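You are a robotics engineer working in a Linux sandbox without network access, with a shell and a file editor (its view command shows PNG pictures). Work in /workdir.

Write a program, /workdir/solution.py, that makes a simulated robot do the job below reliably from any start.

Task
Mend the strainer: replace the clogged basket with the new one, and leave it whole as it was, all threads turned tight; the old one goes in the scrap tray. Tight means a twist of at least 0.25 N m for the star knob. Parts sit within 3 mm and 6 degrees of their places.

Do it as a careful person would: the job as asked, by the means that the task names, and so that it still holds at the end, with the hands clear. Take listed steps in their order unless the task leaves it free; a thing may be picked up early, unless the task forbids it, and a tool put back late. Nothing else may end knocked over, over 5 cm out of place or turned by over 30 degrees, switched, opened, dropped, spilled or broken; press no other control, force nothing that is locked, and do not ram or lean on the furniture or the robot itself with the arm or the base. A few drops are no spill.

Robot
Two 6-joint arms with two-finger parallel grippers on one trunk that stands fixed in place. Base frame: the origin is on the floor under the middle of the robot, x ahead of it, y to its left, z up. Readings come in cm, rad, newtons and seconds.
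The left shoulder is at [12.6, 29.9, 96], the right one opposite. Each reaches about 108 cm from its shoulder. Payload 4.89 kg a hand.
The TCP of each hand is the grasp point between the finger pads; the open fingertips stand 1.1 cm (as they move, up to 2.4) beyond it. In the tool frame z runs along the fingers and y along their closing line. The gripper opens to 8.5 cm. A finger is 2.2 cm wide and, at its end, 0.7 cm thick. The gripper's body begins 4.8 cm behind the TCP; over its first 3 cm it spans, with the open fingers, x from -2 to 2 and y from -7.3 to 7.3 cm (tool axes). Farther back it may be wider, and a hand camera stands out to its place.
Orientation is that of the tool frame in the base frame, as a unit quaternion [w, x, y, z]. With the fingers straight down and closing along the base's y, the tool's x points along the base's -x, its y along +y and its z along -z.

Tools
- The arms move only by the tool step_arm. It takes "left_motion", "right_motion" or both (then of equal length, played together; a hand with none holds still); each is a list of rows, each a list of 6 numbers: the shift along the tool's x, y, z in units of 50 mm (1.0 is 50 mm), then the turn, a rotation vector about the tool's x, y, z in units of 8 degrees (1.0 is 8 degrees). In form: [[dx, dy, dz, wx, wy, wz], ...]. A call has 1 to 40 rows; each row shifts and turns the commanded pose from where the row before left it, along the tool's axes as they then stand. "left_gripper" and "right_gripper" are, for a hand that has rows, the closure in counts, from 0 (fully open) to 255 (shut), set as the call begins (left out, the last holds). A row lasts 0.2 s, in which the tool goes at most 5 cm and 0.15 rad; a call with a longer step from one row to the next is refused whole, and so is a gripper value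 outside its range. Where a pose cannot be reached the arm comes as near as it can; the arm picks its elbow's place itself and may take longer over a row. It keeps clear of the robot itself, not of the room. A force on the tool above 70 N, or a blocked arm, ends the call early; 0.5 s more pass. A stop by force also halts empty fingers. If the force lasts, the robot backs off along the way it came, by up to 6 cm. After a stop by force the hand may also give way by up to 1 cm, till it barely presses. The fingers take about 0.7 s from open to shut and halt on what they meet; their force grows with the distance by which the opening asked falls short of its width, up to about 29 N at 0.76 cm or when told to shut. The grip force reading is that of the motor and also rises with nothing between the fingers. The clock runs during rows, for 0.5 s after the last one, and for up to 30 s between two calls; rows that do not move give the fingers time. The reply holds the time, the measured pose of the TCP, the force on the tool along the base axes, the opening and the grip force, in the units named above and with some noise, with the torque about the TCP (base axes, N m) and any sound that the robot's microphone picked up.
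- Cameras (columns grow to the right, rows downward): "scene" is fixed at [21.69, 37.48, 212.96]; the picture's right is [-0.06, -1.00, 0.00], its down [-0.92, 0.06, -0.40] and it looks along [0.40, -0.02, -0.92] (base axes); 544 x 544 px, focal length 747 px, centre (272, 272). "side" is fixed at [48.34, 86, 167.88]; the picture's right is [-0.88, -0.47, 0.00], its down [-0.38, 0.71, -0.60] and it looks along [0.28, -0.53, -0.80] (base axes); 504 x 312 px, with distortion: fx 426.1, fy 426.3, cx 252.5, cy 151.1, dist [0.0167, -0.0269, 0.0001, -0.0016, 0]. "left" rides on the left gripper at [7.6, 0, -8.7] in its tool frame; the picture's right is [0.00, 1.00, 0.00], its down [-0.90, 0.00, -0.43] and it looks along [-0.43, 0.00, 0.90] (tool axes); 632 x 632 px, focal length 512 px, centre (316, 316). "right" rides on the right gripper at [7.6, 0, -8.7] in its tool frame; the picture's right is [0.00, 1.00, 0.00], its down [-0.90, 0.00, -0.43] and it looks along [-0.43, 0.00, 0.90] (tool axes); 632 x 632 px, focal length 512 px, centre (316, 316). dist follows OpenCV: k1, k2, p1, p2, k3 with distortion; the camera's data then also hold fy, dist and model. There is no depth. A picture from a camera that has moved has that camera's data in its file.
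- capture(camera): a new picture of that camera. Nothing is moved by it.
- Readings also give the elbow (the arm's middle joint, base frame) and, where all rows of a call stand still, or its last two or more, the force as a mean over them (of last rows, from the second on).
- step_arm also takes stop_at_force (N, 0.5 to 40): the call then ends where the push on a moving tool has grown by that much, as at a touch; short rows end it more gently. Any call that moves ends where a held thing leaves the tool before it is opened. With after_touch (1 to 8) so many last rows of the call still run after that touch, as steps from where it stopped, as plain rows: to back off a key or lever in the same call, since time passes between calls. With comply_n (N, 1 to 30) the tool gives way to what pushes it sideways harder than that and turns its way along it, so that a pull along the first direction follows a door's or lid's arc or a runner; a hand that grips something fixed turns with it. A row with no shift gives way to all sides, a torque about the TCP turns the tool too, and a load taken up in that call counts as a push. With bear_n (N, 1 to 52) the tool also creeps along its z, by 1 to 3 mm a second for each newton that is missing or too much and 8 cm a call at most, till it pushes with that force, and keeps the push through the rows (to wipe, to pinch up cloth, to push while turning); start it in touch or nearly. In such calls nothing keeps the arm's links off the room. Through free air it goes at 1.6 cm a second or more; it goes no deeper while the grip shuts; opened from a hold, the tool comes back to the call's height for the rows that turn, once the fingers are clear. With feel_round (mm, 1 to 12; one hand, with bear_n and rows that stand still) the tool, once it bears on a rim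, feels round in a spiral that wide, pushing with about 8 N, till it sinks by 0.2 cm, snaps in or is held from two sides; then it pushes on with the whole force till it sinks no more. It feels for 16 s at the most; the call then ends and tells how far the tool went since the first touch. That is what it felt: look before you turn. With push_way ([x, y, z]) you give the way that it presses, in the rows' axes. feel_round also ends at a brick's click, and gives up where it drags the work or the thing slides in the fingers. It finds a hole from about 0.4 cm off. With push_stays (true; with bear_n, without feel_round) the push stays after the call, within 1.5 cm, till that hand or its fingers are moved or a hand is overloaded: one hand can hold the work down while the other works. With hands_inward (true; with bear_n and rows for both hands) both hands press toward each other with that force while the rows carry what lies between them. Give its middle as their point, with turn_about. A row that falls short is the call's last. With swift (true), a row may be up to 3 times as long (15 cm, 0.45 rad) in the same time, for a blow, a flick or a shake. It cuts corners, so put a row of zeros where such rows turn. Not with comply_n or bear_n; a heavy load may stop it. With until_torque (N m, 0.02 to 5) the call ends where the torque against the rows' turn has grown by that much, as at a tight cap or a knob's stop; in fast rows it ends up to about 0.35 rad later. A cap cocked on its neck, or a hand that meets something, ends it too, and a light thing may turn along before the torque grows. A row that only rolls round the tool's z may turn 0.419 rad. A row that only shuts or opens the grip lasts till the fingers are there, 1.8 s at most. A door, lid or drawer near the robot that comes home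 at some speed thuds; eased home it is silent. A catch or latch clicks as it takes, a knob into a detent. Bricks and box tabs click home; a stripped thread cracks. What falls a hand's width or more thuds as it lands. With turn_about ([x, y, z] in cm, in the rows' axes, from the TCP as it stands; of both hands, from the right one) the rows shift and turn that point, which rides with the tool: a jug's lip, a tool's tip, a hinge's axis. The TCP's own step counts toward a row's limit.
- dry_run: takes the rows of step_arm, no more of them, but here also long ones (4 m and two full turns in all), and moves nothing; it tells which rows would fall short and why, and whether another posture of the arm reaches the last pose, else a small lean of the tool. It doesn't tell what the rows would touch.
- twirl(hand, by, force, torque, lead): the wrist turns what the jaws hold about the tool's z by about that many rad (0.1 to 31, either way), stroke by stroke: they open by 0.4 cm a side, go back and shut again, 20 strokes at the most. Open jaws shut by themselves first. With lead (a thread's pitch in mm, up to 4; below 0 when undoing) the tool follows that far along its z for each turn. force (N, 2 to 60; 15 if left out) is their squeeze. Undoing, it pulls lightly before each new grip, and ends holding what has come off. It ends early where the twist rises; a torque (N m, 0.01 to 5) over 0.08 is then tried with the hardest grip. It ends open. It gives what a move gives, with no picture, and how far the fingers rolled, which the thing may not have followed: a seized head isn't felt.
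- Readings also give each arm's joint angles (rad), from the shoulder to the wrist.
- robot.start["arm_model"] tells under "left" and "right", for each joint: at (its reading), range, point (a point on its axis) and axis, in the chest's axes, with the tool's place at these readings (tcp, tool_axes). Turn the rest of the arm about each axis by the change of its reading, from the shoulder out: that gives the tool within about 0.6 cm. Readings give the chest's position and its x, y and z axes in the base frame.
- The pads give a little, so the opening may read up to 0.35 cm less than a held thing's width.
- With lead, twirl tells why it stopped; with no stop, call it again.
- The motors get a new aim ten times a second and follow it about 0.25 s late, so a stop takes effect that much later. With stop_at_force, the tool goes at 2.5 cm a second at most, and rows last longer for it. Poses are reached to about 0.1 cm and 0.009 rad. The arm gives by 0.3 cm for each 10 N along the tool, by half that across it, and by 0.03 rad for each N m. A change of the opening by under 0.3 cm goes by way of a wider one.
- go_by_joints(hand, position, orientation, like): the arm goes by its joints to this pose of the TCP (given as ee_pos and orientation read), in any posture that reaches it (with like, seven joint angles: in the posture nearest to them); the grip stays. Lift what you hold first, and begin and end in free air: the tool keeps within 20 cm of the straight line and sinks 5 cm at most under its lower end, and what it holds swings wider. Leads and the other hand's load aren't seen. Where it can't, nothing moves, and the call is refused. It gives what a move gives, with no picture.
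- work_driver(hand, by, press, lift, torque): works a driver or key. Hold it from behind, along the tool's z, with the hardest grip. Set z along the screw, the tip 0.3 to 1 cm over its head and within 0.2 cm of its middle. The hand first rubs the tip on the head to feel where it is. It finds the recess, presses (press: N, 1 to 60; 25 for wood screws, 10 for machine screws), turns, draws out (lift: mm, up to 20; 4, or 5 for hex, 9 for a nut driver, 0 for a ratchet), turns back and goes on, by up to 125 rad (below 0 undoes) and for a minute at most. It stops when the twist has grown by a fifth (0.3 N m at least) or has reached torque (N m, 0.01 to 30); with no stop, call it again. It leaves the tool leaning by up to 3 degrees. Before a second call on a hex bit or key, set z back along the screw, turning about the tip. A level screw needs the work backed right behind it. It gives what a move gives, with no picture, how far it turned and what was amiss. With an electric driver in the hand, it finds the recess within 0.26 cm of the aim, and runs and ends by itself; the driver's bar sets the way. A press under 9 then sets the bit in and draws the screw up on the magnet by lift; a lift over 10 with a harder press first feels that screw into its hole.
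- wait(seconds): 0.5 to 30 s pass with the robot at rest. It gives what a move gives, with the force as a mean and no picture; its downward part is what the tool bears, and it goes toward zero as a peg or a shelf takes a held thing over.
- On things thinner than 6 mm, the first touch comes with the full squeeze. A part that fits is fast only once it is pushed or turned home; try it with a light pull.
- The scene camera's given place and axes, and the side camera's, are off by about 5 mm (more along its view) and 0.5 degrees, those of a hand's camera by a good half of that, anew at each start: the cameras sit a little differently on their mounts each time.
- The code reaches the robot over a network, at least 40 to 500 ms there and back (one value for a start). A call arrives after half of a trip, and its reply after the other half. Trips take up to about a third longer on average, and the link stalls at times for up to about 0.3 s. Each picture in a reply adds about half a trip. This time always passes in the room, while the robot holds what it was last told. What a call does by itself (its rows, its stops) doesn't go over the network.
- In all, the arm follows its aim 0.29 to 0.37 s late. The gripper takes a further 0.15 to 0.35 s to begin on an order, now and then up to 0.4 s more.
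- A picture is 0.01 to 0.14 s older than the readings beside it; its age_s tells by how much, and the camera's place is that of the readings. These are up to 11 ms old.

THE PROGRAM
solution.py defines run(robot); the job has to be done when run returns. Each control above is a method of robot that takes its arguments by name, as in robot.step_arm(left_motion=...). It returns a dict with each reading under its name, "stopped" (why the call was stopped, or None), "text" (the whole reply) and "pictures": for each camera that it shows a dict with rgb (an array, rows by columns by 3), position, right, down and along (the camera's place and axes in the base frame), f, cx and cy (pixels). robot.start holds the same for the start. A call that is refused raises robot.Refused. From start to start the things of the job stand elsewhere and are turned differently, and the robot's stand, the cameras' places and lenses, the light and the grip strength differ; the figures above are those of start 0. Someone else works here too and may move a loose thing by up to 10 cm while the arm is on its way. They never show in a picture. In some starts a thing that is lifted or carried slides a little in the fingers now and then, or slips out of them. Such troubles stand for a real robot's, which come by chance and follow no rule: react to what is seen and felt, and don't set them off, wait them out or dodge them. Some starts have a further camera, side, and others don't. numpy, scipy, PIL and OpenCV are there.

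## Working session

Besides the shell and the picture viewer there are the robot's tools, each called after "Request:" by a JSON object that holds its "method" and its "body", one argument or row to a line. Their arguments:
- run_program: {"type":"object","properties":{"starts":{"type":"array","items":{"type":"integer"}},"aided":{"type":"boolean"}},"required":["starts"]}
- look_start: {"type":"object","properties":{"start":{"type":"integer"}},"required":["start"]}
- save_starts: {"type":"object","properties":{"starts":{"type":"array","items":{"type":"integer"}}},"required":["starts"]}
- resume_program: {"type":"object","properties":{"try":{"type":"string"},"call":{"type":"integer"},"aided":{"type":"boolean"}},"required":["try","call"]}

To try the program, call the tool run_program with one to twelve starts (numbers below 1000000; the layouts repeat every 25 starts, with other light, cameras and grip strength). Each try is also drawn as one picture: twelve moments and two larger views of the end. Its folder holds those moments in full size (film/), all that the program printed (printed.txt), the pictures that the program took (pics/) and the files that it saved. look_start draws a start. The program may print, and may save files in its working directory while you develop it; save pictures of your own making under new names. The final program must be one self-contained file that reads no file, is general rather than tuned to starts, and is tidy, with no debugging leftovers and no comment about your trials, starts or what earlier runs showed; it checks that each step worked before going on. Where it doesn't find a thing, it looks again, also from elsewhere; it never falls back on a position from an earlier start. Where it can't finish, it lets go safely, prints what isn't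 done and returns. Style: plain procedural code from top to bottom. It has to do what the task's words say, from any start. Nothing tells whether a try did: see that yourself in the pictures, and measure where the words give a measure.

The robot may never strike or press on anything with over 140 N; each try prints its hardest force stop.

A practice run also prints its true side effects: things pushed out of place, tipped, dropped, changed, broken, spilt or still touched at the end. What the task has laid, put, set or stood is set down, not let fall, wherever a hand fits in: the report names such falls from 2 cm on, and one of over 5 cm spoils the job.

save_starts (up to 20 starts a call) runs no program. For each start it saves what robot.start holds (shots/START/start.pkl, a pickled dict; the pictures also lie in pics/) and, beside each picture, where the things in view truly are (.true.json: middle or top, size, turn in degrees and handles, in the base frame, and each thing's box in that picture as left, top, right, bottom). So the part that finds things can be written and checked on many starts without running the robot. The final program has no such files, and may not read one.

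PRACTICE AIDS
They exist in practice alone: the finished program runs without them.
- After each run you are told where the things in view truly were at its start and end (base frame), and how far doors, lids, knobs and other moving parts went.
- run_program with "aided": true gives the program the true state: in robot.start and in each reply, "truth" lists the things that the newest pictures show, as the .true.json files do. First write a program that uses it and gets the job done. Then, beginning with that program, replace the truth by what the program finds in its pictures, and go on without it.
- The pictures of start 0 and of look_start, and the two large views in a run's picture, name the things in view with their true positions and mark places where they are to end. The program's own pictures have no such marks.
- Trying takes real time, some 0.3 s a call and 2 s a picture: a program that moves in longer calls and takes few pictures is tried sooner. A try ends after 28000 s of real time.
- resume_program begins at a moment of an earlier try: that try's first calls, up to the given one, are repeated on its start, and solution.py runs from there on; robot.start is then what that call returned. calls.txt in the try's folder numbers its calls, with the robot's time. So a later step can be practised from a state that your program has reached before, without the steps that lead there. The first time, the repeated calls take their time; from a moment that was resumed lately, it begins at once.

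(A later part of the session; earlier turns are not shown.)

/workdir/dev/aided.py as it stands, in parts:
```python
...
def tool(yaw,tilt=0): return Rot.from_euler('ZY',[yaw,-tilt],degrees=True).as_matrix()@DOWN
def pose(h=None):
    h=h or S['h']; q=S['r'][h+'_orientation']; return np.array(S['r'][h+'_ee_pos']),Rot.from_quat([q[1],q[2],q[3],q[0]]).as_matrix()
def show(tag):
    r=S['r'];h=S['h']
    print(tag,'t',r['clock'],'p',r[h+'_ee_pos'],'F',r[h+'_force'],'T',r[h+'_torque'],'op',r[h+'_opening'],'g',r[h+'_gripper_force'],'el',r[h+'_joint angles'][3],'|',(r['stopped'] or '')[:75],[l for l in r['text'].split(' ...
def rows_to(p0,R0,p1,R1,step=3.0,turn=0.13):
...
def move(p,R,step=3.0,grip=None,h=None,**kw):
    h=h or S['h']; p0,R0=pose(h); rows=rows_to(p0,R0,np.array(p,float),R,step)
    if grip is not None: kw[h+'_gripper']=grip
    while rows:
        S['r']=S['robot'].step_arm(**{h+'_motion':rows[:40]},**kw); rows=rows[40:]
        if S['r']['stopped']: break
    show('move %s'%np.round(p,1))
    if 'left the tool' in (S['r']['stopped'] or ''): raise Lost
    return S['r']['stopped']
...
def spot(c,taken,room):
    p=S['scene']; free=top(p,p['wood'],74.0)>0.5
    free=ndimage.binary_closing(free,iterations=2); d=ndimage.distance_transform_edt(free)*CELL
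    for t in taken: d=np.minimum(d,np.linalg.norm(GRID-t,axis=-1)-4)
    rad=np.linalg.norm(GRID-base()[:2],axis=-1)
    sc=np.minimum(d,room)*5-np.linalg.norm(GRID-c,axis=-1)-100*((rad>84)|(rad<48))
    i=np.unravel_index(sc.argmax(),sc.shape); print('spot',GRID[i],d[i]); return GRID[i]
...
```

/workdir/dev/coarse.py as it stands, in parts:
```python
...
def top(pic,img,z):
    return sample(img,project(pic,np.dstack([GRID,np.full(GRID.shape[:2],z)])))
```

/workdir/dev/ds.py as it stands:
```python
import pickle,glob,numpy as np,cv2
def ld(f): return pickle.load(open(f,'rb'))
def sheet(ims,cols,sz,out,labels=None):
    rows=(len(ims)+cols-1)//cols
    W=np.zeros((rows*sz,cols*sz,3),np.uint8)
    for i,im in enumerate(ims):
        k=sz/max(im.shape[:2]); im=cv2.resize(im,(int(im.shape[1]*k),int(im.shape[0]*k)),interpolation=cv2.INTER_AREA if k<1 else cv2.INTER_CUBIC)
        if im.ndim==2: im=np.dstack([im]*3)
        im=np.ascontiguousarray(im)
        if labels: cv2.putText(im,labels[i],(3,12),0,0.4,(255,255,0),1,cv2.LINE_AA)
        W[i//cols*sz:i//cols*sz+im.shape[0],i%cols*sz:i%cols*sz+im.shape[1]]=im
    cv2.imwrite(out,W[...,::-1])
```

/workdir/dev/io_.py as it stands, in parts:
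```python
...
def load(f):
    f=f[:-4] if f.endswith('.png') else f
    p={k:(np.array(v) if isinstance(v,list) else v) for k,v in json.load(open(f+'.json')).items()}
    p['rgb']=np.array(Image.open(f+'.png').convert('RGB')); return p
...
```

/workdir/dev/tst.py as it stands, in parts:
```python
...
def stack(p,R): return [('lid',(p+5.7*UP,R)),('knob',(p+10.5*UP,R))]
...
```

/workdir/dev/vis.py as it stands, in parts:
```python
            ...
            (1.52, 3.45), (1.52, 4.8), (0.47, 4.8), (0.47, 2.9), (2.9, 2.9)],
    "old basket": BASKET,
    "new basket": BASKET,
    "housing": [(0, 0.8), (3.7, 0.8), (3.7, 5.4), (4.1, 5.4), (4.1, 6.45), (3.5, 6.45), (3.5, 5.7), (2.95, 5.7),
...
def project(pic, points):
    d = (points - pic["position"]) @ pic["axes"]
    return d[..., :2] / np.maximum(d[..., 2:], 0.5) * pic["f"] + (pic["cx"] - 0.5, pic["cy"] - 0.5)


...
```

```bash
cd /workdir/dev; cat > sol.py <<'E'
"""Mends the strainer: knob off, lid off, clogged basket into the scrap tray, new basket in, lid on, knob tight.

Lengths are in cm and angles in degrees. A pose is a pair (position, axes). A part's position is the middle of
its foot, and its z axis points to its top. Parts are found by fitting their outlines to the edges in a picture.
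RuntimeError marks a setback, after which the step is tried anew; LookupError marks a step that can't be done.
"""
import cv2
import numpy as np
from scipy import ndimage
from scipy.spatial.transform import Rotation

UP = np.array([0.0, 0.0, 1.0])
LEVEL = np.eye(3)

# Outlines of the turned shapes, as (radius, height).
BASKET = [(0.9, 0), (2.71, 0), (2.71, 5.7), (2.71, 6.88), (2.44, 6.9), (2.44, 0.3), (0.9, 0.3)]
OUTLINE = {
    "knob": [(0.4, 0), (0.95, 0), (0.95, 1.6), (2.0, 1.6), (2.0, 2.7), (1.84, 2.9), (0, 2.9), (0, 1.5), (0.4, 1.5)],
    "lid": [(3.0, 0), (3.4, 0), (3.4, 0.62), (4.2, 0.62), (4.2, 1.23), (3.5, 1.23), (3.5, 2.9), (3.1, 3.3),
            (1.6, 3.3), (1.6, 4.7), (1.5, 4.8), (0.45, 4.8), (0.45, 2.9), (3.0, 2.9)],
    "old basket": BASKET,
    "new basket": BASKET,
    "housing": [(0, 0.8), (3.8, 0.8), (3.8, 5.35), (4.2, 5.35), (4.2, 6.3), (3.6, 6.3), (3.6, 5.4), (3.0, 5.4),
                (3.0, 1.3), (0.4, 1.3), (0.4, 11.5), (0.3, 11.65), (0, 11.65)],
    "pipe": [(0.94, 3.3), (1.41, 3.3), (1.41, 6.7), (2.45, 6.7), (2.45, 7.5), (0.94, 7.5)],
}
PLATE = (6.18, 5.18, 0.7)
BOLT = (5.0, 4.0, 0.82, 0.74)
PIPE_HEIGHT = 3.27
STUD_TOP = 11.65
TRAY = (8.5, 6.5, 4.0, 0.4)

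# width, hold, tips: the width between the pads, and the heights on the part of the pads' middle and of the tips.
# seat: the height of its foot in the housing. gate: that height where it first needs to be well centred.
# rests: the leans of its axis at which it can lie on a flat surface.
BASKET_FACTS = dict(width=5.4, opening=7.2, hold=6.2, tips=5.3, seat=1.3, gate=STUD_TOP, rests=(0, 90, 180))
PART = {
    "knob": dict(width=4.35, opening=6.8, hold=2.15, tips=0.9, seat=10.5, gate=STUD_TOP, rests=(0, 54, 90, 180)),
    "lid": dict(width=3.2, opening=5.2, hold=4.05, tips=3.5, seat=5.7, gate=STUD_TOP - 2.9, rests=(0, 136.5, 180)),
    "old basket": BASKET_FACTS,
    "new basket": BASKET_FACTS,
}
PITCH = 1.25
TIGHT = 0.5
GOOD_FIT = 0.42

BENCH_GUESS = 74.0
LONGEST_STRETCH = 80.5
CELL = 0.25
GRID = np.stack(np.meshgrid(np.arange(20, 145, CELL), np.arange(-100, 105, CELL), indexing="ij"), -1)
SECTIONS = {}


# ---------------------------------------------------------------- geometry

def turn(vector):
    return Rotation.from_rotvec(np.radians(vector)).as_matrix()


def turn_vector(axes):
    return np.degrees(Rotation.from_matrix(axes).as_rotvec())


def angle_between(a, b):
    return np.degrees(np.arccos(np.clip(np.dot(a, b), -1, 1)))


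def compose(outer, inner):
    return outer[0] + outer[1] @ inner[0], outer[1] @ inner[1]


def inverse(pose):
    return -pose[1].T @ pose[0], pose[1].T


def raised(pose, height):
    return pose[0] + height * UP, pose[1]


def backed(pose, distance):
    return pose[0] - distance * pose[1][:, 2], pose[1]


def apart(a, b):
    return np.hypot(a[0] - b[0], a[1] - b[1])


def lattice(*ranges):
    return np.stack(np.meshgrid(*ranges, indexing="ij"), -1).reshape(-1, len(ranges)).astype(float)


def span(half, step):
    return step * np.arange(-round(half / step), round(half / step) + 1)


def middle(name, pose):
    return pose[0] + pose[1][:, 2] * max(z for _, z in OUTLINE[name]) / 2


def lean(pose):
    return angle_between(pose[1][:, 2], UP)


def extent(name, pose):
    """The heights of a part's lowest and highest points."""
    r, z = np.transpose(OUTLINE[name])
    along, across = z * pose[1][2, 2], r * np.hypot(*pose[1][:2, 2])
    return pose[0][2] + (along - across).min(), pose[0][2] + (along + across).max()


def resting(name, axes, spot):
    """The pose of a part that is turned like this and rests with its middle over the spot."""
    pose = np.zeros(3), axes
    return np.array(spot) - [*middle(name, pose)[:2], extent(name, pose)[0]], axes


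# ---------------------------------------------------------------- shapes

def lobes(angle):
    return 1 + 0.077 * np.cos(7 * angle)


def ring(centre, radius, spacing, lobed=False):
    angle = np.linspace(0, 2 * np.pi, max(10, int(2 * np.pi * radius / spacing)), endpoint=False) + [[0], [0.001]]
    r = radius * lobes(angle) if lobed else radius
    points = centre + np.stack([r * np.cos(angle), r * np.sin(angle), 0 * angle], -1)
    return points[0], points[1] - points[0]


def line(start, end, spacing):
    way = np.subtract(end, start)
    n = max(1, int(np.linalg.norm(way) / spacing))
    return start + np.outer((np.arange(n) + 0.5) / n, way), np.tile(way, (n, 1))


def shape_edges(name, eye, spacing):
    """Curves (points, tangents) along a shape's corners and, as seen from the eye, along its sides."""
    curves = []
    outline = OUTLINE[name]
    for (r, z), (next_r, next_z) in zip(outline, outline[1:] + outline[:1]):
        lobed = name == "knob" and r > 1.5
        if r > 0:
            curves.append(ring(z * UP, r, spacing, lobed))
        if r == next_r and next_z > z + 0.4 and 0 < r < np.hypot(*eye[:2]) and not lobed:
            for angle in np.arctan2(eye[1], eye[0]) + np.arccos(r / np.hypot(*eye[:2])) * np.array([-1, 1]):
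                side = r * np.array([np.cos(angle), np.sin(angle), 0])
                curves.append(line(side + z * UP, side + next_z * UP, spacing))
    if name == "housing":
        for s in (-1, 1):
            curves.append(line(np.multiply(PLATE, (s, -1, 1)), np.multiply(PLATE, (s, 1, 1)), spacing))
            curves += [ring(np.multiply(BOLT[:3], (s, t, 1)), BOLT[3], spacing / 2) for t in (-1, 1)]
            origin, axes = PIPE_HEIGHT * UP, turn([0, 90 * s, 0])
            curves += [(origin + p @ axes.T, t @ axes.T) for p, t in shape_edges("pipe", (eye - origin) @ axes, spacing)]
    return curves


def in_outline(name, radius, height):
    if name not in SECTIONS:
        section = np.zeros((650, 250), np.uint8)
        cv2.fillPoly(section, [np.int32(np.round(np.array(OUTLINE[name]) * 50) + (0, 5))], 1)
        SECTIONS[name] = cv2.erode(section, np.ones((3, 3), np.uint8)) > 0
    return SECTIONS[name][np.clip(height * 50 + 5.5, 0, 649).astype(int), np.minimum(radius * 50 + 0.5, 249).astype(int)]


def in_shape(name, points):
    x, y, z = np.moveaxis(points, -1, 0)
    radius = np.hypot(x, y)
    if name == "knob":
        radius = np.where(z > 1.55, radius / lobes(np.arctan2(y, x)), radius)
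    solid = in_outline(name, radius, z)
    if name == "housing":
        solid |= (abs(x) < PLATE[0]) & (abs(y) < PLATE[1]) & (z < PLATE[2] - 0.02)
        solid |= in_outline("pipe", np.hypot(y, z - PIPE_HEIGHT), abs(x))
    return solid


def fingertip(opening):
    """How far the fingers reach beyond the TCP."""
    return np.interp(opening, [0, 3.1, 4.3, 5.3, 6.8, 8.5], [2.4, 2.37, 2.23, 2.06, 1.7, 1.1])


# ---------------------------------------------------------------- pictures

def project(pic, points):
    d = (points - pic["position"]) @ pic["axes"]
    return d[..., :2] / np.maximum(d[..., 2:], 0.5) * pic["f"] + (pic["cx"] - 0.5, pic["cy"] - 0.5)


def sample(image, uv):
    flat = uv.reshape(-1, 2).astype(np.float32)
    padded = np.concatenate([flat, np.zeros((1000 - len(flat) % 1000, 2), np.float32)]).reshape(-1, 1000, 2)
    values = cv2.remap(image, padded, None, cv2.INTER_LINEAR)
    return values.reshape((-1,) + image.shape[2:])[:len(flat)].reshape(uv.shape[:-1] + image.shape[2:])


def prepare(raw):
    return dict(raw, position=np.array(raw["position"], float),
                axes=np.column_stack([raw["right"], raw["down"], raw["along"]]))


def remounted(pic, error):
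    return dict(pic, position=pic["position"] + pic["axes"] @ error[:3], axes=pic["axes"] @ turn(error[3:]))


def add_edges(pic, tool, opening):
    """Adds to a hand camera's picture where the fingers leave it clear, and the way that its edges run."""
    clear = np.zeros(pic["rgb"].shape[:2], np.uint8)
    clear[3:-3, 3:-3] = 1
    tip = fingertip(opening)
    for half, across, along in ((1.2, (-0.1, 1.0), (-4.2, 0.1)), (1.2, (0.3, 1.6), (-4.2, -1.5)), (2, (0.2, 3.2), (-7.5, -3.9))):
        box = lattice((-half, half), opening / 2 + np.array(across), tip + np.array(along))
        for side in (-1, 1):
            corners = project(pic, tool[0] + (box * (1, side, 1)) @ tool[1].T)
            cv2.fillConvexPoly(clear, cv2.convexHull(np.int32(corners)), 0)
    tone = np.log(cv2.GaussianBlur(pic["rgb"].astype(np.float32), (0, 0), 0.9) + 25)
    slope = (cv2.Sobel(tone, cv2.CV_32F, 1, 0) + 1j * cv2.Sobel(tone, cv2.CV_32F, 0, 1)) / 8
    doubled = (slope ** 2).mean(2)
    doubled *= clear / (abs(doubled) + 0.02 ** 2)
    field = np.float32(np.dstack([doubled.real, doubled.imag]))
    return dict(pic, clear=np.float32(clear), tone=tone, field=cv2.GaussianBlur(field, (0, 0), 2.0))


def colours(pic):
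    """Masks of wood, green, red and white, and the lightness, all measured against the bench's wood."""
    rgb = cv2.GaussianBlur(pic["rgb"].astype(np.float32), (0, 0), 0.8) + 4
    red, yellow, light = np.log(rgb[..., 0] / rgb[..., 1]), np.log(rgb[..., 1] / rgb[..., 2]), np.log(rgb.mean(2))
    wood = (red > 0.1) & (red < 0.4) & (yellow > 0.24) & (yellow < 0.55) & (light > 4)
    for _ in range(4):
        if wood.sum() < 500:
            raise RuntimeError("the bench is not in view")
        wood = (abs(red - np.median(red[wood])) < 0.05) & (abs(yellow - np.median(yellow[wood])) < 0.06) & (light > 4)
    red, yellow, light = (channel - np.median(channel[wood]) for channel in (red, yellow, light))
    return dict(wood=(abs(red) < 0.09) & (yellow > -0.09) & (yellow < 0.15) & (light > -0.8),
                green=(red < -0.33) & (yellow > -0.3), red=red > 0.7,
                white=(yellow < -0.1) & (red > -0.33) & (light > -0.3), light=light)


def top_view(pic, image, height):
    return sample(np.float32(image), project(pic, np.dstack([GRID, np.full(GRID.shape[:2], height)])))


def on_grid(plan, points):
    index = np.round((np.asarray(points)[..., :2] - GRID[0, 0]) / CELL).astype(int)
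    return plan[np.clip(index[..., 0], 0, plan.shape[0] - 1), np.clip(index[..., 1], 0, plan.shape[1] - 1)]


def distances_from(point):
    return np.hypot(GRID[..., 0] - point[0], GRID[..., 1] - point[1])


def ring_mean(plan, inner, outer):
    radius = np.hypot(*np.meshgrid(span(outer, CELL), span(outer, CELL)))
    kernel = np.float32((radius >= inner) & (radius <= outer))
    return cv2.filter2D(np.float32(plan), -1, kernel / kernel.sum())


def peaks(score, least, count):
    found = []
    while len(found) < count and score.max() > least:
        found.append(GRID[np.unravel_index(score.argmax(), score.shape)])
        score = score * (distances_from(found[-1]) > 7)
    return found


def largest(mask):
    labels, _ = ndimage.label(mask)
    return mask & (labels == np.bincount(labels.ravel(), mask.ravel()).argmax())


# ---------------------------------------------------------------- fitting shapes to pictures

def visible_edges(pic, name, pose, spacing, others):
    """The edge points and tangents, in the part's own frame, that neither it, the others nor the fingers hide."""
    curves = shape_edges(name, (pic["position"] - pose[0]) @ pose[1], spacing)
    points, tangents = (np.concatenate(c) for c in zip(*curves))
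    world = pose[0] + points @ pose[1].T
    keep = np.flatnonzero(sample(pic["clear"], project(pic, world)) > 0.5)
    steps = np.float32(np.r_[np.arange(0.06, 7, 0.13), np.arange(7, 13, 0.4)])[:, None]
    for other, (p, R) in [(name, pose)] + [(n, q) for n, q in others.items() if n != name and apart(q[0], pose[0]) < 13]:
        start = np.float32((world[keep] - p) @ R)
        ray = np.float32((pic["position"] - p) @ R) - start
        ray /= np.linalg.norm(ray, axis=1, keepdims=True)
        keep = keep[~in_shape(other, start[:, None] + steps * ray[:, None]).any(1)]
    return points[keep], tangents[keep] / np.linalg.norm(tangents[keep], axis=1, keepdims=True)


def edges_in_picture(pic, pose, points, tangents):
    uv = project(pic, pose[0] + points @ pose[1].T)
    along = project(pic, pose[0] + (points + 0.01 * tangents) @ pose[1].T) - uv
    return uv, along[:, ::-1] * (1, -1) / (np.linalg.norm(along, axis=1, keepdims=True) + 1e-9)


def best_shift(pic, name, pose, shifts, others):
    """The score and the pose at that one of the shifts where most edges lie along the part's."""
    points, tangents = visible_edges(pic, name, pose, 0.35, others)
    nx, ny = edges_in_picture(pic, pose, points, tangents)[1].T
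    field = sample(pic["field"], project(pic, pose[0] + points @ pose[1].T + shifts[:, None]))
    scores = (field[..., 0] @ (nx ** 2 - ny ** 2) + field[..., 1] @ (2 * nx * ny)) / (len(points) + 30)
    return scores.max(), (pose[0] + shifts[scores.argmax()], pose[1])


def match_edges(pic, name, pose, reach, others):
    """For each edge point of the part, the picture's edge within so many pixels, and how distinct that is."""
    points, tangents = visible_edges(pic, name, pose, 0.2, others)
    uv, normals = edges_in_picture(pic, pose, points, tangents)
    steps = span(reach + 1.5, 0.5)
    across, along = uv[:, None] + steps[:, None] * normals[:, None], (normals[:, ::-1] * (1, -1))[:, None]
    tone = sum(sample(pic["tone"], across + k * along) for k in (-2, -1, 0, 1, 2)) / 5
    slope = np.linalg.norm(tone[:, 2:] - tone[:, :-2], axis=-1) / np.sqrt(3)
    before, here, after = slope[:, :-2], slope[:, 1:-1], slope[:, 2:]
    is_edge = (here > before) & (here >= after)
    offsets = is_edge * (steps[2:-2] + 0.25 * (before - after) / np.minimum(before - 2 * here + after, -1e-9))
    strength = is_edge * here ** 2 / (here ** 2 + 0.015 ** 2)
    best = np.arange(len(uv)), (strength * np.sqrt(here) * np.exp(-(steps[2:-2] / reach) ** 2)).argmax(1)
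    return points, uv + offsets[best][:, None] * normals, normals, strength[best]


def refine(pics, name, pose, spread, others, frame=LEVEL, seen=None):
    """Fits a pose to the edges in the pictures; returns the fit's quality, the pose and the cameras' error.

    spread tells how far the part may be shifted (3) and turned (3) in the frame, and spun on its axis (1).
    Six more let the camera sit off on its mount. seen may give the pose at which each picture shows the part.
    """
    spread = np.array(spread, float)
    free = np.flatnonzero(spread)
    centre = middle(name, pose)

    def state(x):
        T = frame @ turn(x[3:6]) @ frame.T
        moved = centre + T @ (pose[0] - centre) + frame @ x[:3], T @ pose[1] @ turn(x[6] * UP)
        return moved, [remounted(pic, x[7:]) for pic in pics] if len(x) > 7 else pics

    def errors(x):
        (p, R), views = state(x)
        return np.concatenate([((project(pic, p + points @ R.T) - targets) * normals).sum(1)
                               for pic, (points, targets, normals, _) in zip(views, matches)])

    x = np.zeros(len(spread))
    for reach in (5, 4, 3, 2.5, 2):
        moved, views = state(x)
        first = seen is not None and not x.any()
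        matches = [match_edges(pic, name, seen[i] if first else moved, reach, others) for i, pic in enumerate(views)]
        strength = np.concatenate([match[3] for match in matches])
        for scale in (20, 10, 5, 2.5, 1.5) if first else (0.3 * reach,) * 3:
            error = errors(x)
            slopes = np.column_stack([100 * (errors(x + 0.01 * spread * (np.arange(len(x)) == i)) - error) for i in free])
            weight = 0.2 * strength / (1 + (error / scale) ** 2)
            x[free] -= spread[free] * np.linalg.solve(slopes.T @ (weight[:, None] * slopes) + np.eye(len(free)),
                                                      slopes.T @ (weight * error) + x[free] / spread[free])
    return (strength * np.exp(-(errors(x) / 1.2) ** 2)).sum() / (len(strength) + 15), state(x)[0], x[7:]


def fit(pic, name, guesses, shifts, spread, others, frame=LEVEL, count=3):
    """Tries all guesses at all shifts and refines the best few; returns (quality, pose) pairs, best first."""
    rough = sorted((best_shift(pic, name, guess, shifts, others) for guess in guesses), key=lambda r: -r[0])
    return sorted((refine([pic], name, pose, spread, others, frame)[:2] for _, pose in rough[:count]), key=lambda r: -r[0])


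def spins(name, pose, step=6.5):
    return [(pose[0], pose[1] @ turn(spin * UP)) for spin in (np.arange(0, 51, step) if name == "knob" else [0])]


def fit_near(pic, name, pose, others, heights=(0,)):
    guesses = [raised(guess, height) for guess in spins(name, pose) for height in heights]
    shifts = lattice(span(1.6, 0.13), span(1.6, 0.13), [0])
    return fit(pic, name, guesses, shifts, (0.5, 0.5, 0.2, 2, 2, 5, 5 * (name == "knob")), others)[0]


def fit_held(pic, name, tool, grip, others):
    """The pads keep a part centred between them, but it may slide along them and swing about their closing line."""
    hold = PART[name]["hold"] * UP
    pivot = grip[0] + grip[1] @ hold
    swung = [turn([0, swing, 0]) @ grip[1] for swing in span(15, 5)]
    guesses = [guess for axes in swung for guess in spins(name, compose(tool, (pivot - axes @ hold, axes)))]
    shifts = lattice(span(1.0, 0.08), span(0.1, 0.1), 0.4 + span(1.1, 0.1)) @ tool[1].T
    return fit(pic, name, guesses, shifts, (0.3, 0.1, 0.3, 1, 4, 1, 5 * (name == "knob")), others, tool[1], 4)[0]


def fit_anywhere(pic, name, spots, rests, others):
    """Searches 8 cm squares round the spots for a part that rests there at one of these leans."""
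    attitudes = [turn(yaw * UP) @ turn([0, rest, 0]) for rest in rests for yaw in (range(0, 360, 12) if rest % 180 else [0])]
    guesses = [guess for axes in attitudes for spot in spots for guess in spins(name, resting(name, axes, spot), 13)]
    shifts = lattice(span(4, 0.25), span(4, 0.25), [0])
    return fit(pic, name, guesses, shifts, (0.5, 0.5, 0.3, 3, 3, 6, 7 * (name == "knob")), others, count=10)
E
cat > tst2.py <<'E'
from ds import *
from sol import *
import time,sys
TN={'knob':'star knob','lid':'strainer lid','old basket':'clogged basket','new basket':'basket','housing':'strainer housing'}
CALS={1:[-0.21,-0.08,-0.3,-0.15,-0.26,0.01],8:[-0.12,0.02,-0.32,0.43,-0.15,0.21],9:[0.36,0.18,-0.23,-0.09,-0.01,0.32],15:[0.17,0.09,-0.06,0.13,-0.28,-0.04]}
def tpose(d,n):
    t=d['truth'][TN[n]]; return np.array([*t['centre'][:2],t['foot_top_z'][0]],float),turn([0,0,t['yaw']])
def pp(d,cal): return add_edges(remounted(prepare(d['pic']),np.array(cal)),d['pose'],d['opening'])
def draw(pic,n,pose,others={},k=2,crop=True):
    im=cv2.resize(pic['rgb'],None,fx=k,fy=k,interpolation=cv2.INTER_CUBIC)
    im=np.ascontiguousarray((255*(im/255.)**0.7).astype(np.uint8))
    pts,tn=visible_edges(pic,n,pose,0.2,others); U=project(pic,pose[0]+pts@pose[1].T)
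    for u in U: cv2.circle(im,tuple(np.int32(((u+.5)*k-.5)*16)),20,(255,0,255),-1,cv2.LINE_AA,4)
    if crop and len(U):
        c=(U.min(0)+U.max(0))/2; h=(U.max(0)-U.min(0)).max()/2+12
        a=np.int32(np.maximum(c-h,0)*k); b=np.int32((c+h)*k); im=im[a[1]:b[1],a[0]:b[0]]
    return im
def part(tag): return 'old basket' if 'clogged' in tag else 'new basket' if 'basket' in tag else tag.split('_')[0]
if __name__=='__main__':
  rng=np.random.default_rng(0)
  for run in (1,8,9,15):
    for f in sorted(glob.glob(f'../runs/009_start{run}/*.pkl')):
        d=ld(f); tag=d['tag']
        if tag in('survey','calib') or 'lost' in tag: continue
        n=part(tag); pic=pp(d,CALS[run]); T={m:tpose(d,m) for m in TN if TN[m] in d['truth']}; t=time.time()
        g=(T[n][0]+[*rng.uniform(-.7,.7,2),0],turn([0,0,rng.uniform(0,90)]))
        if tag.endswith(('held','down','off')):
            grip=compose(inverse(d['pose']),(T[n][0]+[0,0,.3],g[1])); grip[0][0]+=.3
            q,pose=fit_held(pic,n,d['pose'],grip,T)
        else: q,pose=fit_near(pic,n,g,T)
        t=time.time()-t
        # false level
        a=rng.uniform(0,6.28); qf=fit_near(pic,n,(T[n][0]+[6*np.cos(a),6*np.sin(a),0],g[1]),{m:T[m] for m in T if m!=n})[0]
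        print(run,tag.ljust(26),'q %.2f false %.2f'%(q,qf),(middle(n,pose)-d['truth'][TN[n]]['centre']).round(2),'lean %.1f'%lean(pose),d['truth'][TN[n]]['tilt'],'%.1fs'%t)
E
python tst2.py
```

```text
1 knob_around                q 0.68 false 0.28 [ 0.13 -0.05 -0.03] lean 0.1 0 0.1s
1 knob_off                   q 0.58 false 0.14 [ 0.14 -0.1  -0.02] lean 1.4 2 0.3s
1 knob_held                  q 0.66 false 0.22 [ 0.16  0.02 -0.09] lean 0.9 1 0.3s
1 knob_down                  q 0.66 false 0.23 [ 0.08 -0.03 -0.09] lean 0.8 1 0.3s
1 knob_after                 q 0.72 false 0.09 [ 0.1  -0.05  0.01] lean 0.6 0 0.1s
1 lid_hover                  q 0.62 false 0.10 [ 0.13 -0.06  0.07] lean 0.4 0 0.0s
1 lid_near                   q 0.63 false 0.15 [ 0.14 -0.08  0.03] lean 0.2 0 0.0s
1 lid_around                 q 0.65 false 0.15 [ 0.13 -0.07  0.06] lean 0.2 0 0.0s
1 lid_held                   q 0.71 false 0.14 [ 0.08 -0.06  0.01] lean 0.6 1 0.2s
8 knob_around                q 0.73 false 0.17 [ 0.14  0.08 -0.01] lean 0.1 0 0.1s
8 knob_off                   q 0.67 false 0.16 [ 0.15  0.05 -0.05] lean 0.5 0 0.3s
8 knob_held                  q 0.73 false 0.14 [ 0.15  0.02 -0.08] lean 0.8 1 0.3s
8 knob_down                  q 0.70 false 0.07 [ 0.07 -0.   -0.06] lean 0.8 1 0.3s
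8 knob_after                 q 0.76 false 0.15 [0.09 0.02 0.06] lean 0.3 0 0.1s
8 lid_hover                  q 0.72 false 0.16 [0.16 0.07 0.06] lean 0.1 0 0.0s
8 lid_near                   q 0.73 false 0.12 [0.15 0.05 0.03] lean 0.1 0 0.0s
8 lid_around                 q 0.74 false 0.19 [0.16 0.09 0.04] lean 0.1 0 0.0s
8 lid_held                   q 0.76 false 0.22 [0.13 0.04 0.02] lean 0.6 1 0.2s
8 lid_down                   q 0.73 false 0.06 [ 0.14 -0.01 -0.03] lean 0.1 0 0.2s
8 lid_after                  q 0.65 false 0.07 [ 0.15 -0.   -0.09] lean 0.7 0 0.0s
8 clogged_basket_hover       q 0.79 false 0.20 [0.13 0.08 0.11] lean 0.2 0 0.0s
8 clogged_basket_near        q 0.66 false 0.19 [0.11 0.08 0.09] lean 0.3 0 0.0s
8 clogged_basket_around      q 0.59 false 0.23 [0.12 0.08 0.05] lean 0.5 0 0.0s
8 clogged_basket_tray_held   q 0.58 false 0.17 [ 0.15  0.04 -0.08] lean 0.9 0 0.1s
8 clogged_basket_tray_down   q 0.59 false 0.22 [ 0.13  0.11 -0.07] lean 0.6 0 0.1s
8 clogged_basket_tray_after  q 0.74 false 0.17 [0.09 0.09 0.04] lean 0.4 0 0.0s
8 basket_hover               q 0.67 false 0.12 [ 0.13  0.01 -0.08] lean 0.2 0 0.0s
8 basket_near                q 0.64 false 0.12 [0.13 0.06 0.02] lean 0.4 0 0.0s
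8 basket_around              q 0.63 false 0.04 [ 0.12  0.02 -0.01] lean 0.7 0 0.0s
8 basket_held                q 0.69 false 0.22 [ 0.17  0.04 -0.05] lean 0.6 0 0.1s
8 basket_down                q 0.69 false 0.13 [ 0.06  0.02 -0.04] lean 0.3 0 0.1s
8 basket_after               q 0.76 false 0.18 [0.05 0.04 0.07] lean 0.2 0 0.0s
8 lid_hover                  q 0.63 false 0.07 [ 0.17 -0.   -0.06] lean 0.7 0 0.0s
8 lid_near                   q 0.70 false 0.06 [ 0.17 -0.02 -0.05] lean 0.1 0 0.0s
8 lid_around                 q 0.74 false 0.09 [ 0.15 -0.02 -0.01] lean 0.0 0 0.0s
8 lid_held                   q 0.74 false 0.18 [ 0.09  0.06 -0.  ] lean 0.3 0 0.3s
8 lid_down                   q 0.73 false 0.10 [0.1  0.02 0.03] lean 0.1 0 0.3s
8 lid_after                  q 0.74 false 0.19 [0.08 0.01 0.03] lean 0.1 0 0.1s
8 knob_hover                 q 0.77 false 0.12 [ 0.1  -0.01  0.08] lean 0.2 0 0.1s
8 knob_near                  q 0.76 false 0.14 [0.09 0.01 0.07] lean 0.2 0 0.1s
8 knob_around                q 0.71 false 0.13 [ 0.07 -0.01  0.05] lean 0.2 0 0.1s
8 knob_held                  q 0.71 false 0.34 [0.13 0.02 0.02] lean 0.1 0 0.4s
8 knob_down                  q 0.70 false 0.27 [0.16 0.07 0.04] lean 0.0 0 0.4s
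8 knob_end                   q 0.71 false 0.20 [ 0.1   0.07 -0.02] lean 0.1 0 0.1s
9 knob_around                q 0.74 false 0.20 [-0.05  0.03  0.  ] lean 0.2 0 0.1s
9 knob_off                   q 0.75 false 0.19 [-0.04  0.06 -0.02] lean 0.4 0 0.3s
9 knob_held                  q 0.72 false 0.26 [-0.06  0.05 -0.06] lean 1.0 1 0.3s
9 knob_down                  q 0.71 false 0.09 [-0.1   0.02 -0.02] lean 0.9 1 0.3s
9 knob_after                 q 0.78 false 0.11 [-0.14  0.08  0.08] lean 0.3 0 0.1s
9 lid_hover                  q 0.75 false 0.21 [-0.01  0.03  0.02] lean 0.2 0 0.0s
9 lid_near                   q 0.75 false 0.14 [-0.04  0.04  0.05] lean 0.1 0 0.0s
9 lid_around                 q 0.74 false 0.14 [-0.04  0.05  0.04] lean 0.0 0 0.0s
9 lid_held                   q 0.73 false 0.09 [-0.06  0.06  0.02] lean 0.4 1 0.2s
9 lid_down                   q 0.71 false 0.06 [-0.06  0.08  0.01] lean 0.3 0 0.2s
9 lid_after                  q 0.68 false 0.08 [-0.02  0.06 -0.1 ] lean 0.7 0 0.0s
9 clogged_basket_hover       q 0.76 false 0.13 [-0.07  0.05  0.15] lean 0.3 0 0.0s
9 clogged_basket_near        q 0.71 false 0.15 [-0.08  0.03  0.09] lean 0.3 0 0.0s
9 clogged_basket_around      q 0.62 false 0.19 [-0.07  0.03  0.05] lean 0.4 0 0.0s
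9 clogged_basket_tray_held   q 0.60 false 0.12 [-0.    0.04 -0.06] lean 0.7 0 0.1s
9 clogged_basket_tray_down   q 0.64 false 0.15 [-0.03  0.03 -0.09] lean 0.7 0 0.1s
9 clogged_basket_tray_after  q 0.74 false 0.10 [-0.07  0.02  0.05] lean 0.6 0 0.0s
9 basket_hover               q 0.70 false 0.13 [-0.07  0.01 -0.05] lean 0.3 0 0.0s
9 basket_near                q 0.68 false 0.09 [-0.1   0.01  0.06] lean 0.6 0 0.0s
9 basket_around              q 0.67 false 0.07 [-0.09  0.01  0.04] lean 0.7 0 0.0s
9 basket_held                q 0.71 false 0.14 [-0.06  0.11 -0.06] lean 0.5 0 0.2s
9 basket_down                q 0.72 false 0.14 [-0.11  0.07 -0.04] lean 0.2 0 0.1s
9 basket_after               q 0.80 false 0.20 [-0.11  0.08  0.1 ] lean 0.1 0 0.0s
9 lid_hover                  q 0.69 false 0.13 [-0.03  0.05 -0.08] lean 0.7 0 0.0s
9 lid_near                   q 0.79 false 0.12 [ 0.11 -0.79 -0.02] lean 0.2 0 0.0s
9 lid_hover                  q 0.71 false 0.11 [-0.05  0.05 -0.08] lean 0.7 0 0.1s
9 lid_near                   q 0.73 false 0.07 [-0.08  0.06 -0.05] lean 0.2 0 0.1s
9 lid_around                 q 0.74 false 0.11 [-0.09  0.05 -0.01] lean 0.1 0 0.0s
9 lid_held                   q 0.75 false 0.18 [-0.03  0.06 -0.03] lean 0.3 0 0.3s
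9 lid_down                   q 0.75 false 0.14 [-0.11  0.08 -0.06] lean 0.2 0 0.3s
9 lid_after                  q 0.73 false 0.09 [-0.09  0.08  0.04] lean 0.1 0 0.1s
9 knob_hover                 q 0.77 false 0.12 [-0.15  0.07  0.08] lean 0.3 0 0.1s
9 knob_near                  q 0.73 false 0.13 [-0.16  0.05  0.09] lean 0.1 0 0.1s
9 knob_around                q 0.73 false 0.09 [-0.17  0.06  0.05] lean 0.1 0 0.1s
9 knob_held                  q 0.72 false 0.20 [-0.12  0.04  0.  ] lean 1.0 1 0.3s
9 knob_down                  q 0.72 false 0.25 [-0.04  0.03  0.03] lean 0.1 0 0.3s
9 knob_end                   q 0.71 false 0.14 [-0.06  0.03  0.01] lean 0.1 0 0.1s
15 knob_around                q 0.72 false 0.17 [-0.04  0.08 -0.02] lean 0.2 0 0.1s
15 knob_off                   q 0.68 false 0.23 [-0.    0.03  0.02] lean 0.3 0 0.4s
15 knob_held                  q 0.67 false 0.25 [ 0.    0.06 -0.02] lean 0.5 1 0.3s
15 knob_down                  q 0.71 false 0.07 [-0.08  0.11 -0.05] lean 0.7 1 0.3s
15 knob_after                 q 0.77 false 0.12 [0.03 0.08 0.07] lean 0.2 0 0.1s
15 lid_hover                  q 0.73 false 0.11 [-0.02  0.08  0.02] lean 0.1 0 0.0s
15 lid_near                   q 0.73 false 0.09 [0.   0.06 0.01] lean 0.1 0 0.0s
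15 lid_around                 q 0.76 false 0.15 [-0.01  0.06  0.01] lean 0.1 0 0.0s
15 lid_held                   q 0.74 false 0.12 [ 0.04  0.1  -0.02] lean 0.3 0 0.2s
15 lid_down                   q 0.72 false 0.12 [ 0.04  0.07 -0.02] lean 0.3 0 0.2s
15 lid_after                  q 0.68 false 0.13 [ 0.09  0.08 -0.08] lean 0.5 0 0.0s
15 clogged_basket_hover       q 0.74 false 0.26 [-0.07  0.06  0.13] lean 0.2 0 0.0s
15 clogged_basket_near        q 0.68 false 0.24 [-0.03  0.09  0.09] lean 0.4 0 0.0s
15 clogged_basket_around      q 0.62 false 0.14 [-0.04  0.08  0.05] lean 0.3 0 0.0s
15 clogged_basket_tray_held   q 0.59 false 0.14 [ 0.04  0.13 -0.06] lean 0.9 0 0.1s
15 clogged_basket_tray_down   q 0.63 false 0.18 [ 0.01  0.05 -0.06] lean 0.4 0 0.2s
15 clogged_basket_tray_after  q 0.75 false 0.17 [0.   0.06 0.08] lean 0.5 0 0.0s
15 basket_hover               q 0.73 false 0.15 [0.01 0.16 0.06] lean 0.2 0 0.0s
15 basket_near                q 0.67 false 0.25 [-0.    0.14  0.02] lean 0.2 0 0.0s
15 basket_around              q 0.64 false 0.22 [0.05 0.1  0.03] lean 0.2 0 0.0s
15 basket_held                q 0.59 false 0.21 [ 0.04  0.04 -0.09] lean 0.4 0 0.1s
15 basket_down                q 0.65 false 0.30 [-0.04  0.09 -0.05] lean 0.4 0 0.1s
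15 basket_after               q 0.73 false 0.16 [-0.08  0.08  0.05] lean 0.1 0 0.0s
15 lid_hover                  q 0.65 false 0.12 [ 0.04  0.08 -0.07] lean 0.4 0 0.0s
15 lid_near                   q 0.73 false 0.13 [ 0.06  0.06 -0.08] lean 0.1 0 0.0s
15 lid_around                 q 0.74 false 0.11 [ 0.03  0.06 -0.05] lean 0.1 0 0.0s
15 lid_held                   q 0.76 false 0.13 [ 0.    0.07 -0.02] lean 0.6 0 0.3s
15 lid_down                   q 0.77 false 0.17 [-0.    0.11 -0.01] lean 0.2 0 0.3s
15 lid_after                  q 0.73 false 0.14 [0.01 0.1  0.03] lean 0.1 0 0.1s
15 knob_hover                 q 0.77 false 0.09 [0.03 0.06 0.07] lean 0.2 0 0.1s
15 knob_near                  q 0.74 false 0.08 [0.03 0.09 0.04] lean 0.3 0 0.1s
15 knob_around                q 0.71 false 0.09 [0.03 0.09 0.05] lean 0.2 0 0.1s
15 knob_held                  q 0.69 false 0.28 [ 0.02  0.1  -0.04] lean 0.9 1 0.4s
15 knob_down                  q 0.71 false 0.18 [-0.02  0.11 -0.07] lean 0.3 0 0.4s
15 knob_end                   q 0.73 false 0.15 [-0.05  0.09 -0.02] lean 0.1 0 0.1s
```

```bash
cd /workdir/dev; cp sol.py part1.py; cat > part2.py <<'E'


# ---------------------------------------------------------------- the arm

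def tool_axes(yaw, tilt=0):
    """The fingers point down, tilted towards the yaw; they close level and across it."""
    return turn(yaw * UP) @ turn([0, 180 - tilt, 0])


def tool_pose(job):
    reply, hand = job["reply"], job["hand"]
    return np.array(reply[hand + "_ee_pos"]), Rotation.from_quat(np.roll(reply[hand + "_orientation"], -1)).as_matrix()


def opening(job):
    return job["reply"][job["hand"] + "_opening"]


def shoulder(job, hand=None):
    return np.add(job["reply"]["chest position"], job["robot"].start["arm_model"][hand or job["hand"]]["point"][0])


def heading(job, point):
    """The yaw of the arm's plane when the wrist, which lies 13.3 cm beside that plane, is over the point."""
    base = shoulder(job)
    aside = np.sign(base[1]) * np.arcsin(13.3 / max(apart(point, base), 14))
    return np.degrees(np.arctan2(point[1] - base[1], point[0] - base[0]) + aside)


def wrist_joints(job, pose):
    """The last three joints of the arm, from the tool to the forearm's end."""
    last = backed(pose, 24.2)[0]
    across = turn(heading(job, last) * UP)[:, 1]
    link = np.cross(pose[1][:, 2], across)
    before = last - 10 * link / np.linalg.norm(link)
    return np.array([last, before, before + 13.3 * np.sign(shoulder(job)[1]) * across])


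def in_reach(job, pose):
    return 32 < np.linalg.norm(wrist_joints(job, pose)[2] - shoulder(job)) < LONGEST_STRETCH


def drawn_in(job, pose):
    """The pose, brought towards the shoulder until the arm reaches it."""
    inward = -turn(heading(job, pose[0]) * UP)[:, 0]
    nearer = [(pose[0] + distance * inward, pose[1]) for distance in np.arange(0, 25, 0.5)]
    return next((p for p in nearer if in_reach(job, p)), pose)


def clearance(job, pose, width, heights):
    """How far the fingers, the hand, its camera and the wrist stay above the things on the bench."""
    tip, half = fingertip(width), width / 2
    fingers = np.vstack([lattice((-1.1, 1.1), (half, half + 0.8), [tip]), lattice((-1.3, 1.3), [half + 1.8], [tip - 3]),
                         lattice((-2, 2), (0, half + 3.1), (-4.8, -7.8))])
    body = np.vstack([ring(z * UP, 4.5, 2.5)[0] for z in (-9, -14, -19)] + [lattice((6.5, 10), (-3, 0, 3), (-11, -7.3))])
    points = pose[0] + np.vstack([fingers, fingers * (1, -1, 1), body]) @ pose[1].T
    wrist = (wrist_joints(job, pose)[:, None] + lattice(span(5, 5), span(5, 5), [-6])).reshape(-1, 3)
    points = np.vstack([points, wrist])
    return (points[:, 2] - on_grid(heights, points)).min()


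def usable(job, pose, width, heights):
    return in_reach(job, pose) and clearance(job, pose, width, heights) > 0.1


def rows_between(job, start, end, step):
    """Rows of step_arm along a straight line. The yaw goes the way round that the wrist's range allows."""
    yaws, rests = [], []
    for p, R in (start, end):
        ahead = heading(job, p)
        yaws.append(ahead + (np.degrees(np.arctan2(-R[0, 1], R[1, 1])) - ahead + 180) % 360 - 180)
        rests.append(turn(-yaws[-1] * UP) @ R)
    swing, tip = yaws[1] - yaws[0], turn_vector(rests[1] @ rests[0].T)
    n = 1 + int(max(np.linalg.norm(end[0] - start[0]) / step, np.hypot(swing, np.linalg.norm(tip)) / 7))
    axes = [turn((yaws[0] + k / n * swing) * UP) @ turn(k / n * tip) @ rests[0] for k in range(n + 1)]
    return [np.r_[a.T @ (end[0] - start[0]) / n / 5, turn_vector(a.T @ b) / 8].tolist() for a, b in zip(axes, axes[1:])]


def take_reply(job, reply):
    job["reply"] = reply
    stopped = reply["stopped"] or ""
    if stopped:
        job["aim"] = tool_pose(job)
    if job["held"] and ("left the tool" in stopped or opening(job) < PART[job["held"]]["width"] - 0.8):
        job["poses"][job["held"]] = compose(tool_pose(job), job["grip"])
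        job["held"] = None
        raise RuntimeError("it slipped out of the fingers")
    return stopped


def move(job, *poses, step=3.0, width=None, **options):
    """Moves through the poses and comes to rest. Tells whether a touch, if one is felt for, ended the move."""
    rows, hand = [], job["hand"]
    for pose in poses:
        rows += rows_between(job, job["aim"], pose, step) + [[0.0] * 6] * 2
        job["aim"] = pose
    if width is not None:
        options[hand + "_gripper"] = int(np.interp(width, [0, 4.58, 7.24, 8.5], [255, 120, 40, 0]))
    rows = rows or [[0.0] * 6]
    for first in range(0, len(rows), 40):
        stopped = take_reply(job, job["robot"].step_arm(**{hand + "_motion": rows[first:first + 40]}, **options))
        if "as much as was asked" in stopped:
            return True
        if stopped:
            raise RuntimeError(stopped)
    return False


def settle(job, pose, tolerance):
    """Works off the play in the joints, until the measured pose is the wanted one."""
    for _ in range(6):
        p, R = tool_pose(job)
        shift, twist = pose[0] - p, turn_vector(pose[1] @ R.T)
        if apart(pose[0], p) < tolerance and abs(shift[2]) < 0.12 and np.linalg.norm(twist) < 0.5:
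            return
        job["aim"] = pose[0] - 0.8 * shift, turn(-0.8 * twist) @ pose[1]
        move(job, pose, step=1.0)


def travel_height(job, axes):
    """The height of the TCP at which the hand, or what it holds, passes over everything on the bench."""
    if not job["held"]:
        return job["bench"] + 18
    low = extent(job["held"], compose((np.zeros(3), axes), job["grip"]))[0]
    return job["bench"] + STUD_TOP + 1.1 - min(low, -3)


def travel(job, pose, width=None):
    """Goes to the pose: straight if it is close by, else up, across and down."""
    start = job["aim"]
    way = []
    if apart(start[0], pose[0]) > 2.5 or np.linalg.norm(turn_vector(start[1].T @ pose[1])) > 12:
        height = max(travel_height(job, start[1]), travel_height(job, pose[1]))
        way = [drawn_in(job, raised(end, height - end[0][2])) for end in (start, pose) if end[0][2] < height - 0.3]
    move(job, *way, pose, step=2.0 if job["held"] else 3.0, width=width)


def go_to_rest(job):
    travel(job, (shoulder(job) + (36, 0, 14), tool_axes(0)))


def use_hand(job, hand):
    job["hand"] = hand
    job["aim"] = tool_pose(job)


def hand_picture(job):
    raw = job["robot"].capture(camera=job["hand"])["pictures"][job["hand"]]
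    return add_edges(remounted(prepare(raw), job["mount"]), tool_pose(job), opening(job))


def look_at(job, point, distance, swing=0, least_tilt=0, width=None):
    """Points the fingers at the point from so far away, as upright as the arm can, and takes a picture."""
    heights = height_map(job)
    for tilt in range(least_tilt, 65, 5):
        for yaw in heading(job, point) + swing + np.array([0, 25, -25, 50, -50]):
            pose = backed((np.array(point), tool_axes(yaw, tilt)), distance)
            if usable(job, pose, 8.5, heights):
                travel(job, pose, width)
                return hand_picture(job)
    raise RuntimeError("the hand can't get to look there")


# ---------------------------------------------------------------- the bench

def overview(job, camera):
    raw = job["robot"].capture(camera=camera)["pictures"][camera]
    return dict(prepare(raw), **colours(raw))


def fixed_cameras(job):
    return [camera for camera in ("scene", "side") if camera in job["robot"].start["pictures"]]


def housing_spots(pic, bench):
    """Green patches with bare wood all round; the drawings on the card have none."""
    green = ring_mean(top_view(pic, pic["green"], bench + 2.5), 3.5, 6.5)
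    return peaks(green * ring_mean(top_view(pic, pic["wood"], bench + 1), 10.5, 13), 0.1, 3)


def map_bench(job, pic, spot):
    """Notes the bench's extent, its bare wood, and the height of the card that stands on it."""
    wood = ndimage.binary_opening(top_view(pic, pic["wood"], job["bench"]) > 0.5, iterations=2)
    wood = ndimage.binary_closing(wood, iterations=2)
    labels, _ = ndimage.label(wood)
    wood &= labels == np.bincount(labels.ravel(), (wood & (distances_from(spot) < 18)).ravel()).argmax()
    hull = cv2.fillConvexPoly(np.zeros(wood.shape, np.uint8), cv2.convexHull(cv2.findNonZero(np.uint8(wood))), 1) > 0
    white = top_view(pic, pic["white"], job["bench"]) > 0.5
    card = largest(ndimage.binary_opening(ndimage.binary_closing(white & hull, iterations=4), iterations=6))
    card = (ndimage.distance_transform_edt(~card) * CELL < 12) & ~wood & card.any()
    card = largest(ndimage.binary_opening(card, iterations=6))
    depth = ndimage.distance_transform_edt(~wood) * CELL
    job.update(wood=wood, area=hull & ~card, card=card * np.minimum(4 + 2.2 * depth, 28))


def tray_in(job, pic):
    """The tray's pose and whether all of it is in view, or None."""
    red = (top_view(pic, pic["red"], job["bench"] + TRAY[2] - 0.5) > 0.5) & job["area"]
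    red = largest(ndimage.binary_closing(ndimage.binary_opening(red), iterations=2))
    if red.sum() * CELL ** 2 < 25:
        return None
    centre, size, yaw = cv2.minAreaRect(np.float32(GRID[red]))
    whole = abs(max(size) - 2 * TRAY[0]) < 2 and abs(min(size) - 2 * TRAY[1]) < 2
    return (np.array([*centre, job["bench"] + TRAY[3]]), turn((yaw + 90 * (size[1] > size[0])) * UP)), whole


def over_tray(job, points, margin):
    local = (np.asarray(points)[..., :2] - job["tray"][0][:2]) @ job["tray"][1][:2, :2]
    return (abs(local) < np.add(TRAY[:2], margin)).all(-1)


def height_map(job, without=None):
    """The height of the known things over each cell of the grid."""
    bench = job["bench"]
    heights = bench + job["card"]
    if job["tray"] is not None:
        heights = np.maximum(heights, bench + TRAY[2] * (over_tray(job, GRID, 0.8) & ~over_tray(job, GRID, -1.2)))
        heights = np.maximum(heights, bench + TRAY[3] * over_tray(job, GRID, 0))
    for name, pose in job["poses"].items():
        if name == "housing":
            x, y = np.moveaxis(abs((GRID - pose[0][:2]) @ pose[1][:2, :2]), -1, 0)
            for covered, height in (((x < 6.5) & (y < 5.5), 0.8), ((x < 8) & (y < 2.9), 5.75), (np.hypot(x, y) < 4.6, 6.3)):
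                heights = np.maximum(heights, bench + height * covered)
        elif name not in (without, job["held"]):
            radius = max(r for r, _ in OUTLINE[name]) + 0.5 + 1.8 * abs(np.sin(np.radians(lean(pose))))
            heights = np.maximum(heights, extent(name, pose)[1] * (distances_from(middle(name, pose)) < radius))
    return heights


def free_spots(job):
    """Roomy spots of bare bench in easy reach and near the housing, best first."""
    free = job["wood"] & (height_map(job) < job["bench"] + 0.1)
    for spot in job["taken"]:
        free &= distances_from(spot) > 4
    room = ndimage.distance_transform_edt(free) * CELL
    reach = distances_from(shoulder(job))
    score = 200 + 4 * np.minimum(room, 11) - distances_from(job["poses"]["housing"][0]) - 2 * np.maximum(reach - 76, 0)
    return [np.array([*spot, job["bench"]]) for spot in peaks(score * (room > 6) * (reach > 50) * (reach < 86), 0, 12)]


def stray_spots(job, pic, name):
    """Where a fixed camera shows something that isn't bare bench or a known thing, the most likely spot first."""
    odd = ~pic["wood"] & ~pic["red"]
    first = job["overviews"].setdefault(tuple(pic["position"]), pic)
    odd |= abs(pic["light"] - first["light"]) > 0.3
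    known = ndimage.binary_dilation(height_map(job, name) > job["bench"] + 4.5, iterations=4)
    open_bench = ndimage.binary_erosion(job["area"], iterations=8) & ~known
    score = np.zeros(GRID.shape[:2])
    for height in (2, 6):
        around = ring_mean(top_view(pic, ~odd, job["bench"] + height), 5.5, 7.5)
        score = np.maximum(score, ring_mean(top_view(pic, odd, job["bench"] + height), 0, 2.6) * around * open_bench)
    if name in job["poses"]:
        score *= 0.5 + 0.5 * np.exp(-distances_from(job["poses"][name][0]) / 20)
    return [np.array([*spot, job["bench"]]) for spot in peaks(score, 0.1, 4)]


def sweep_spots(job, near):
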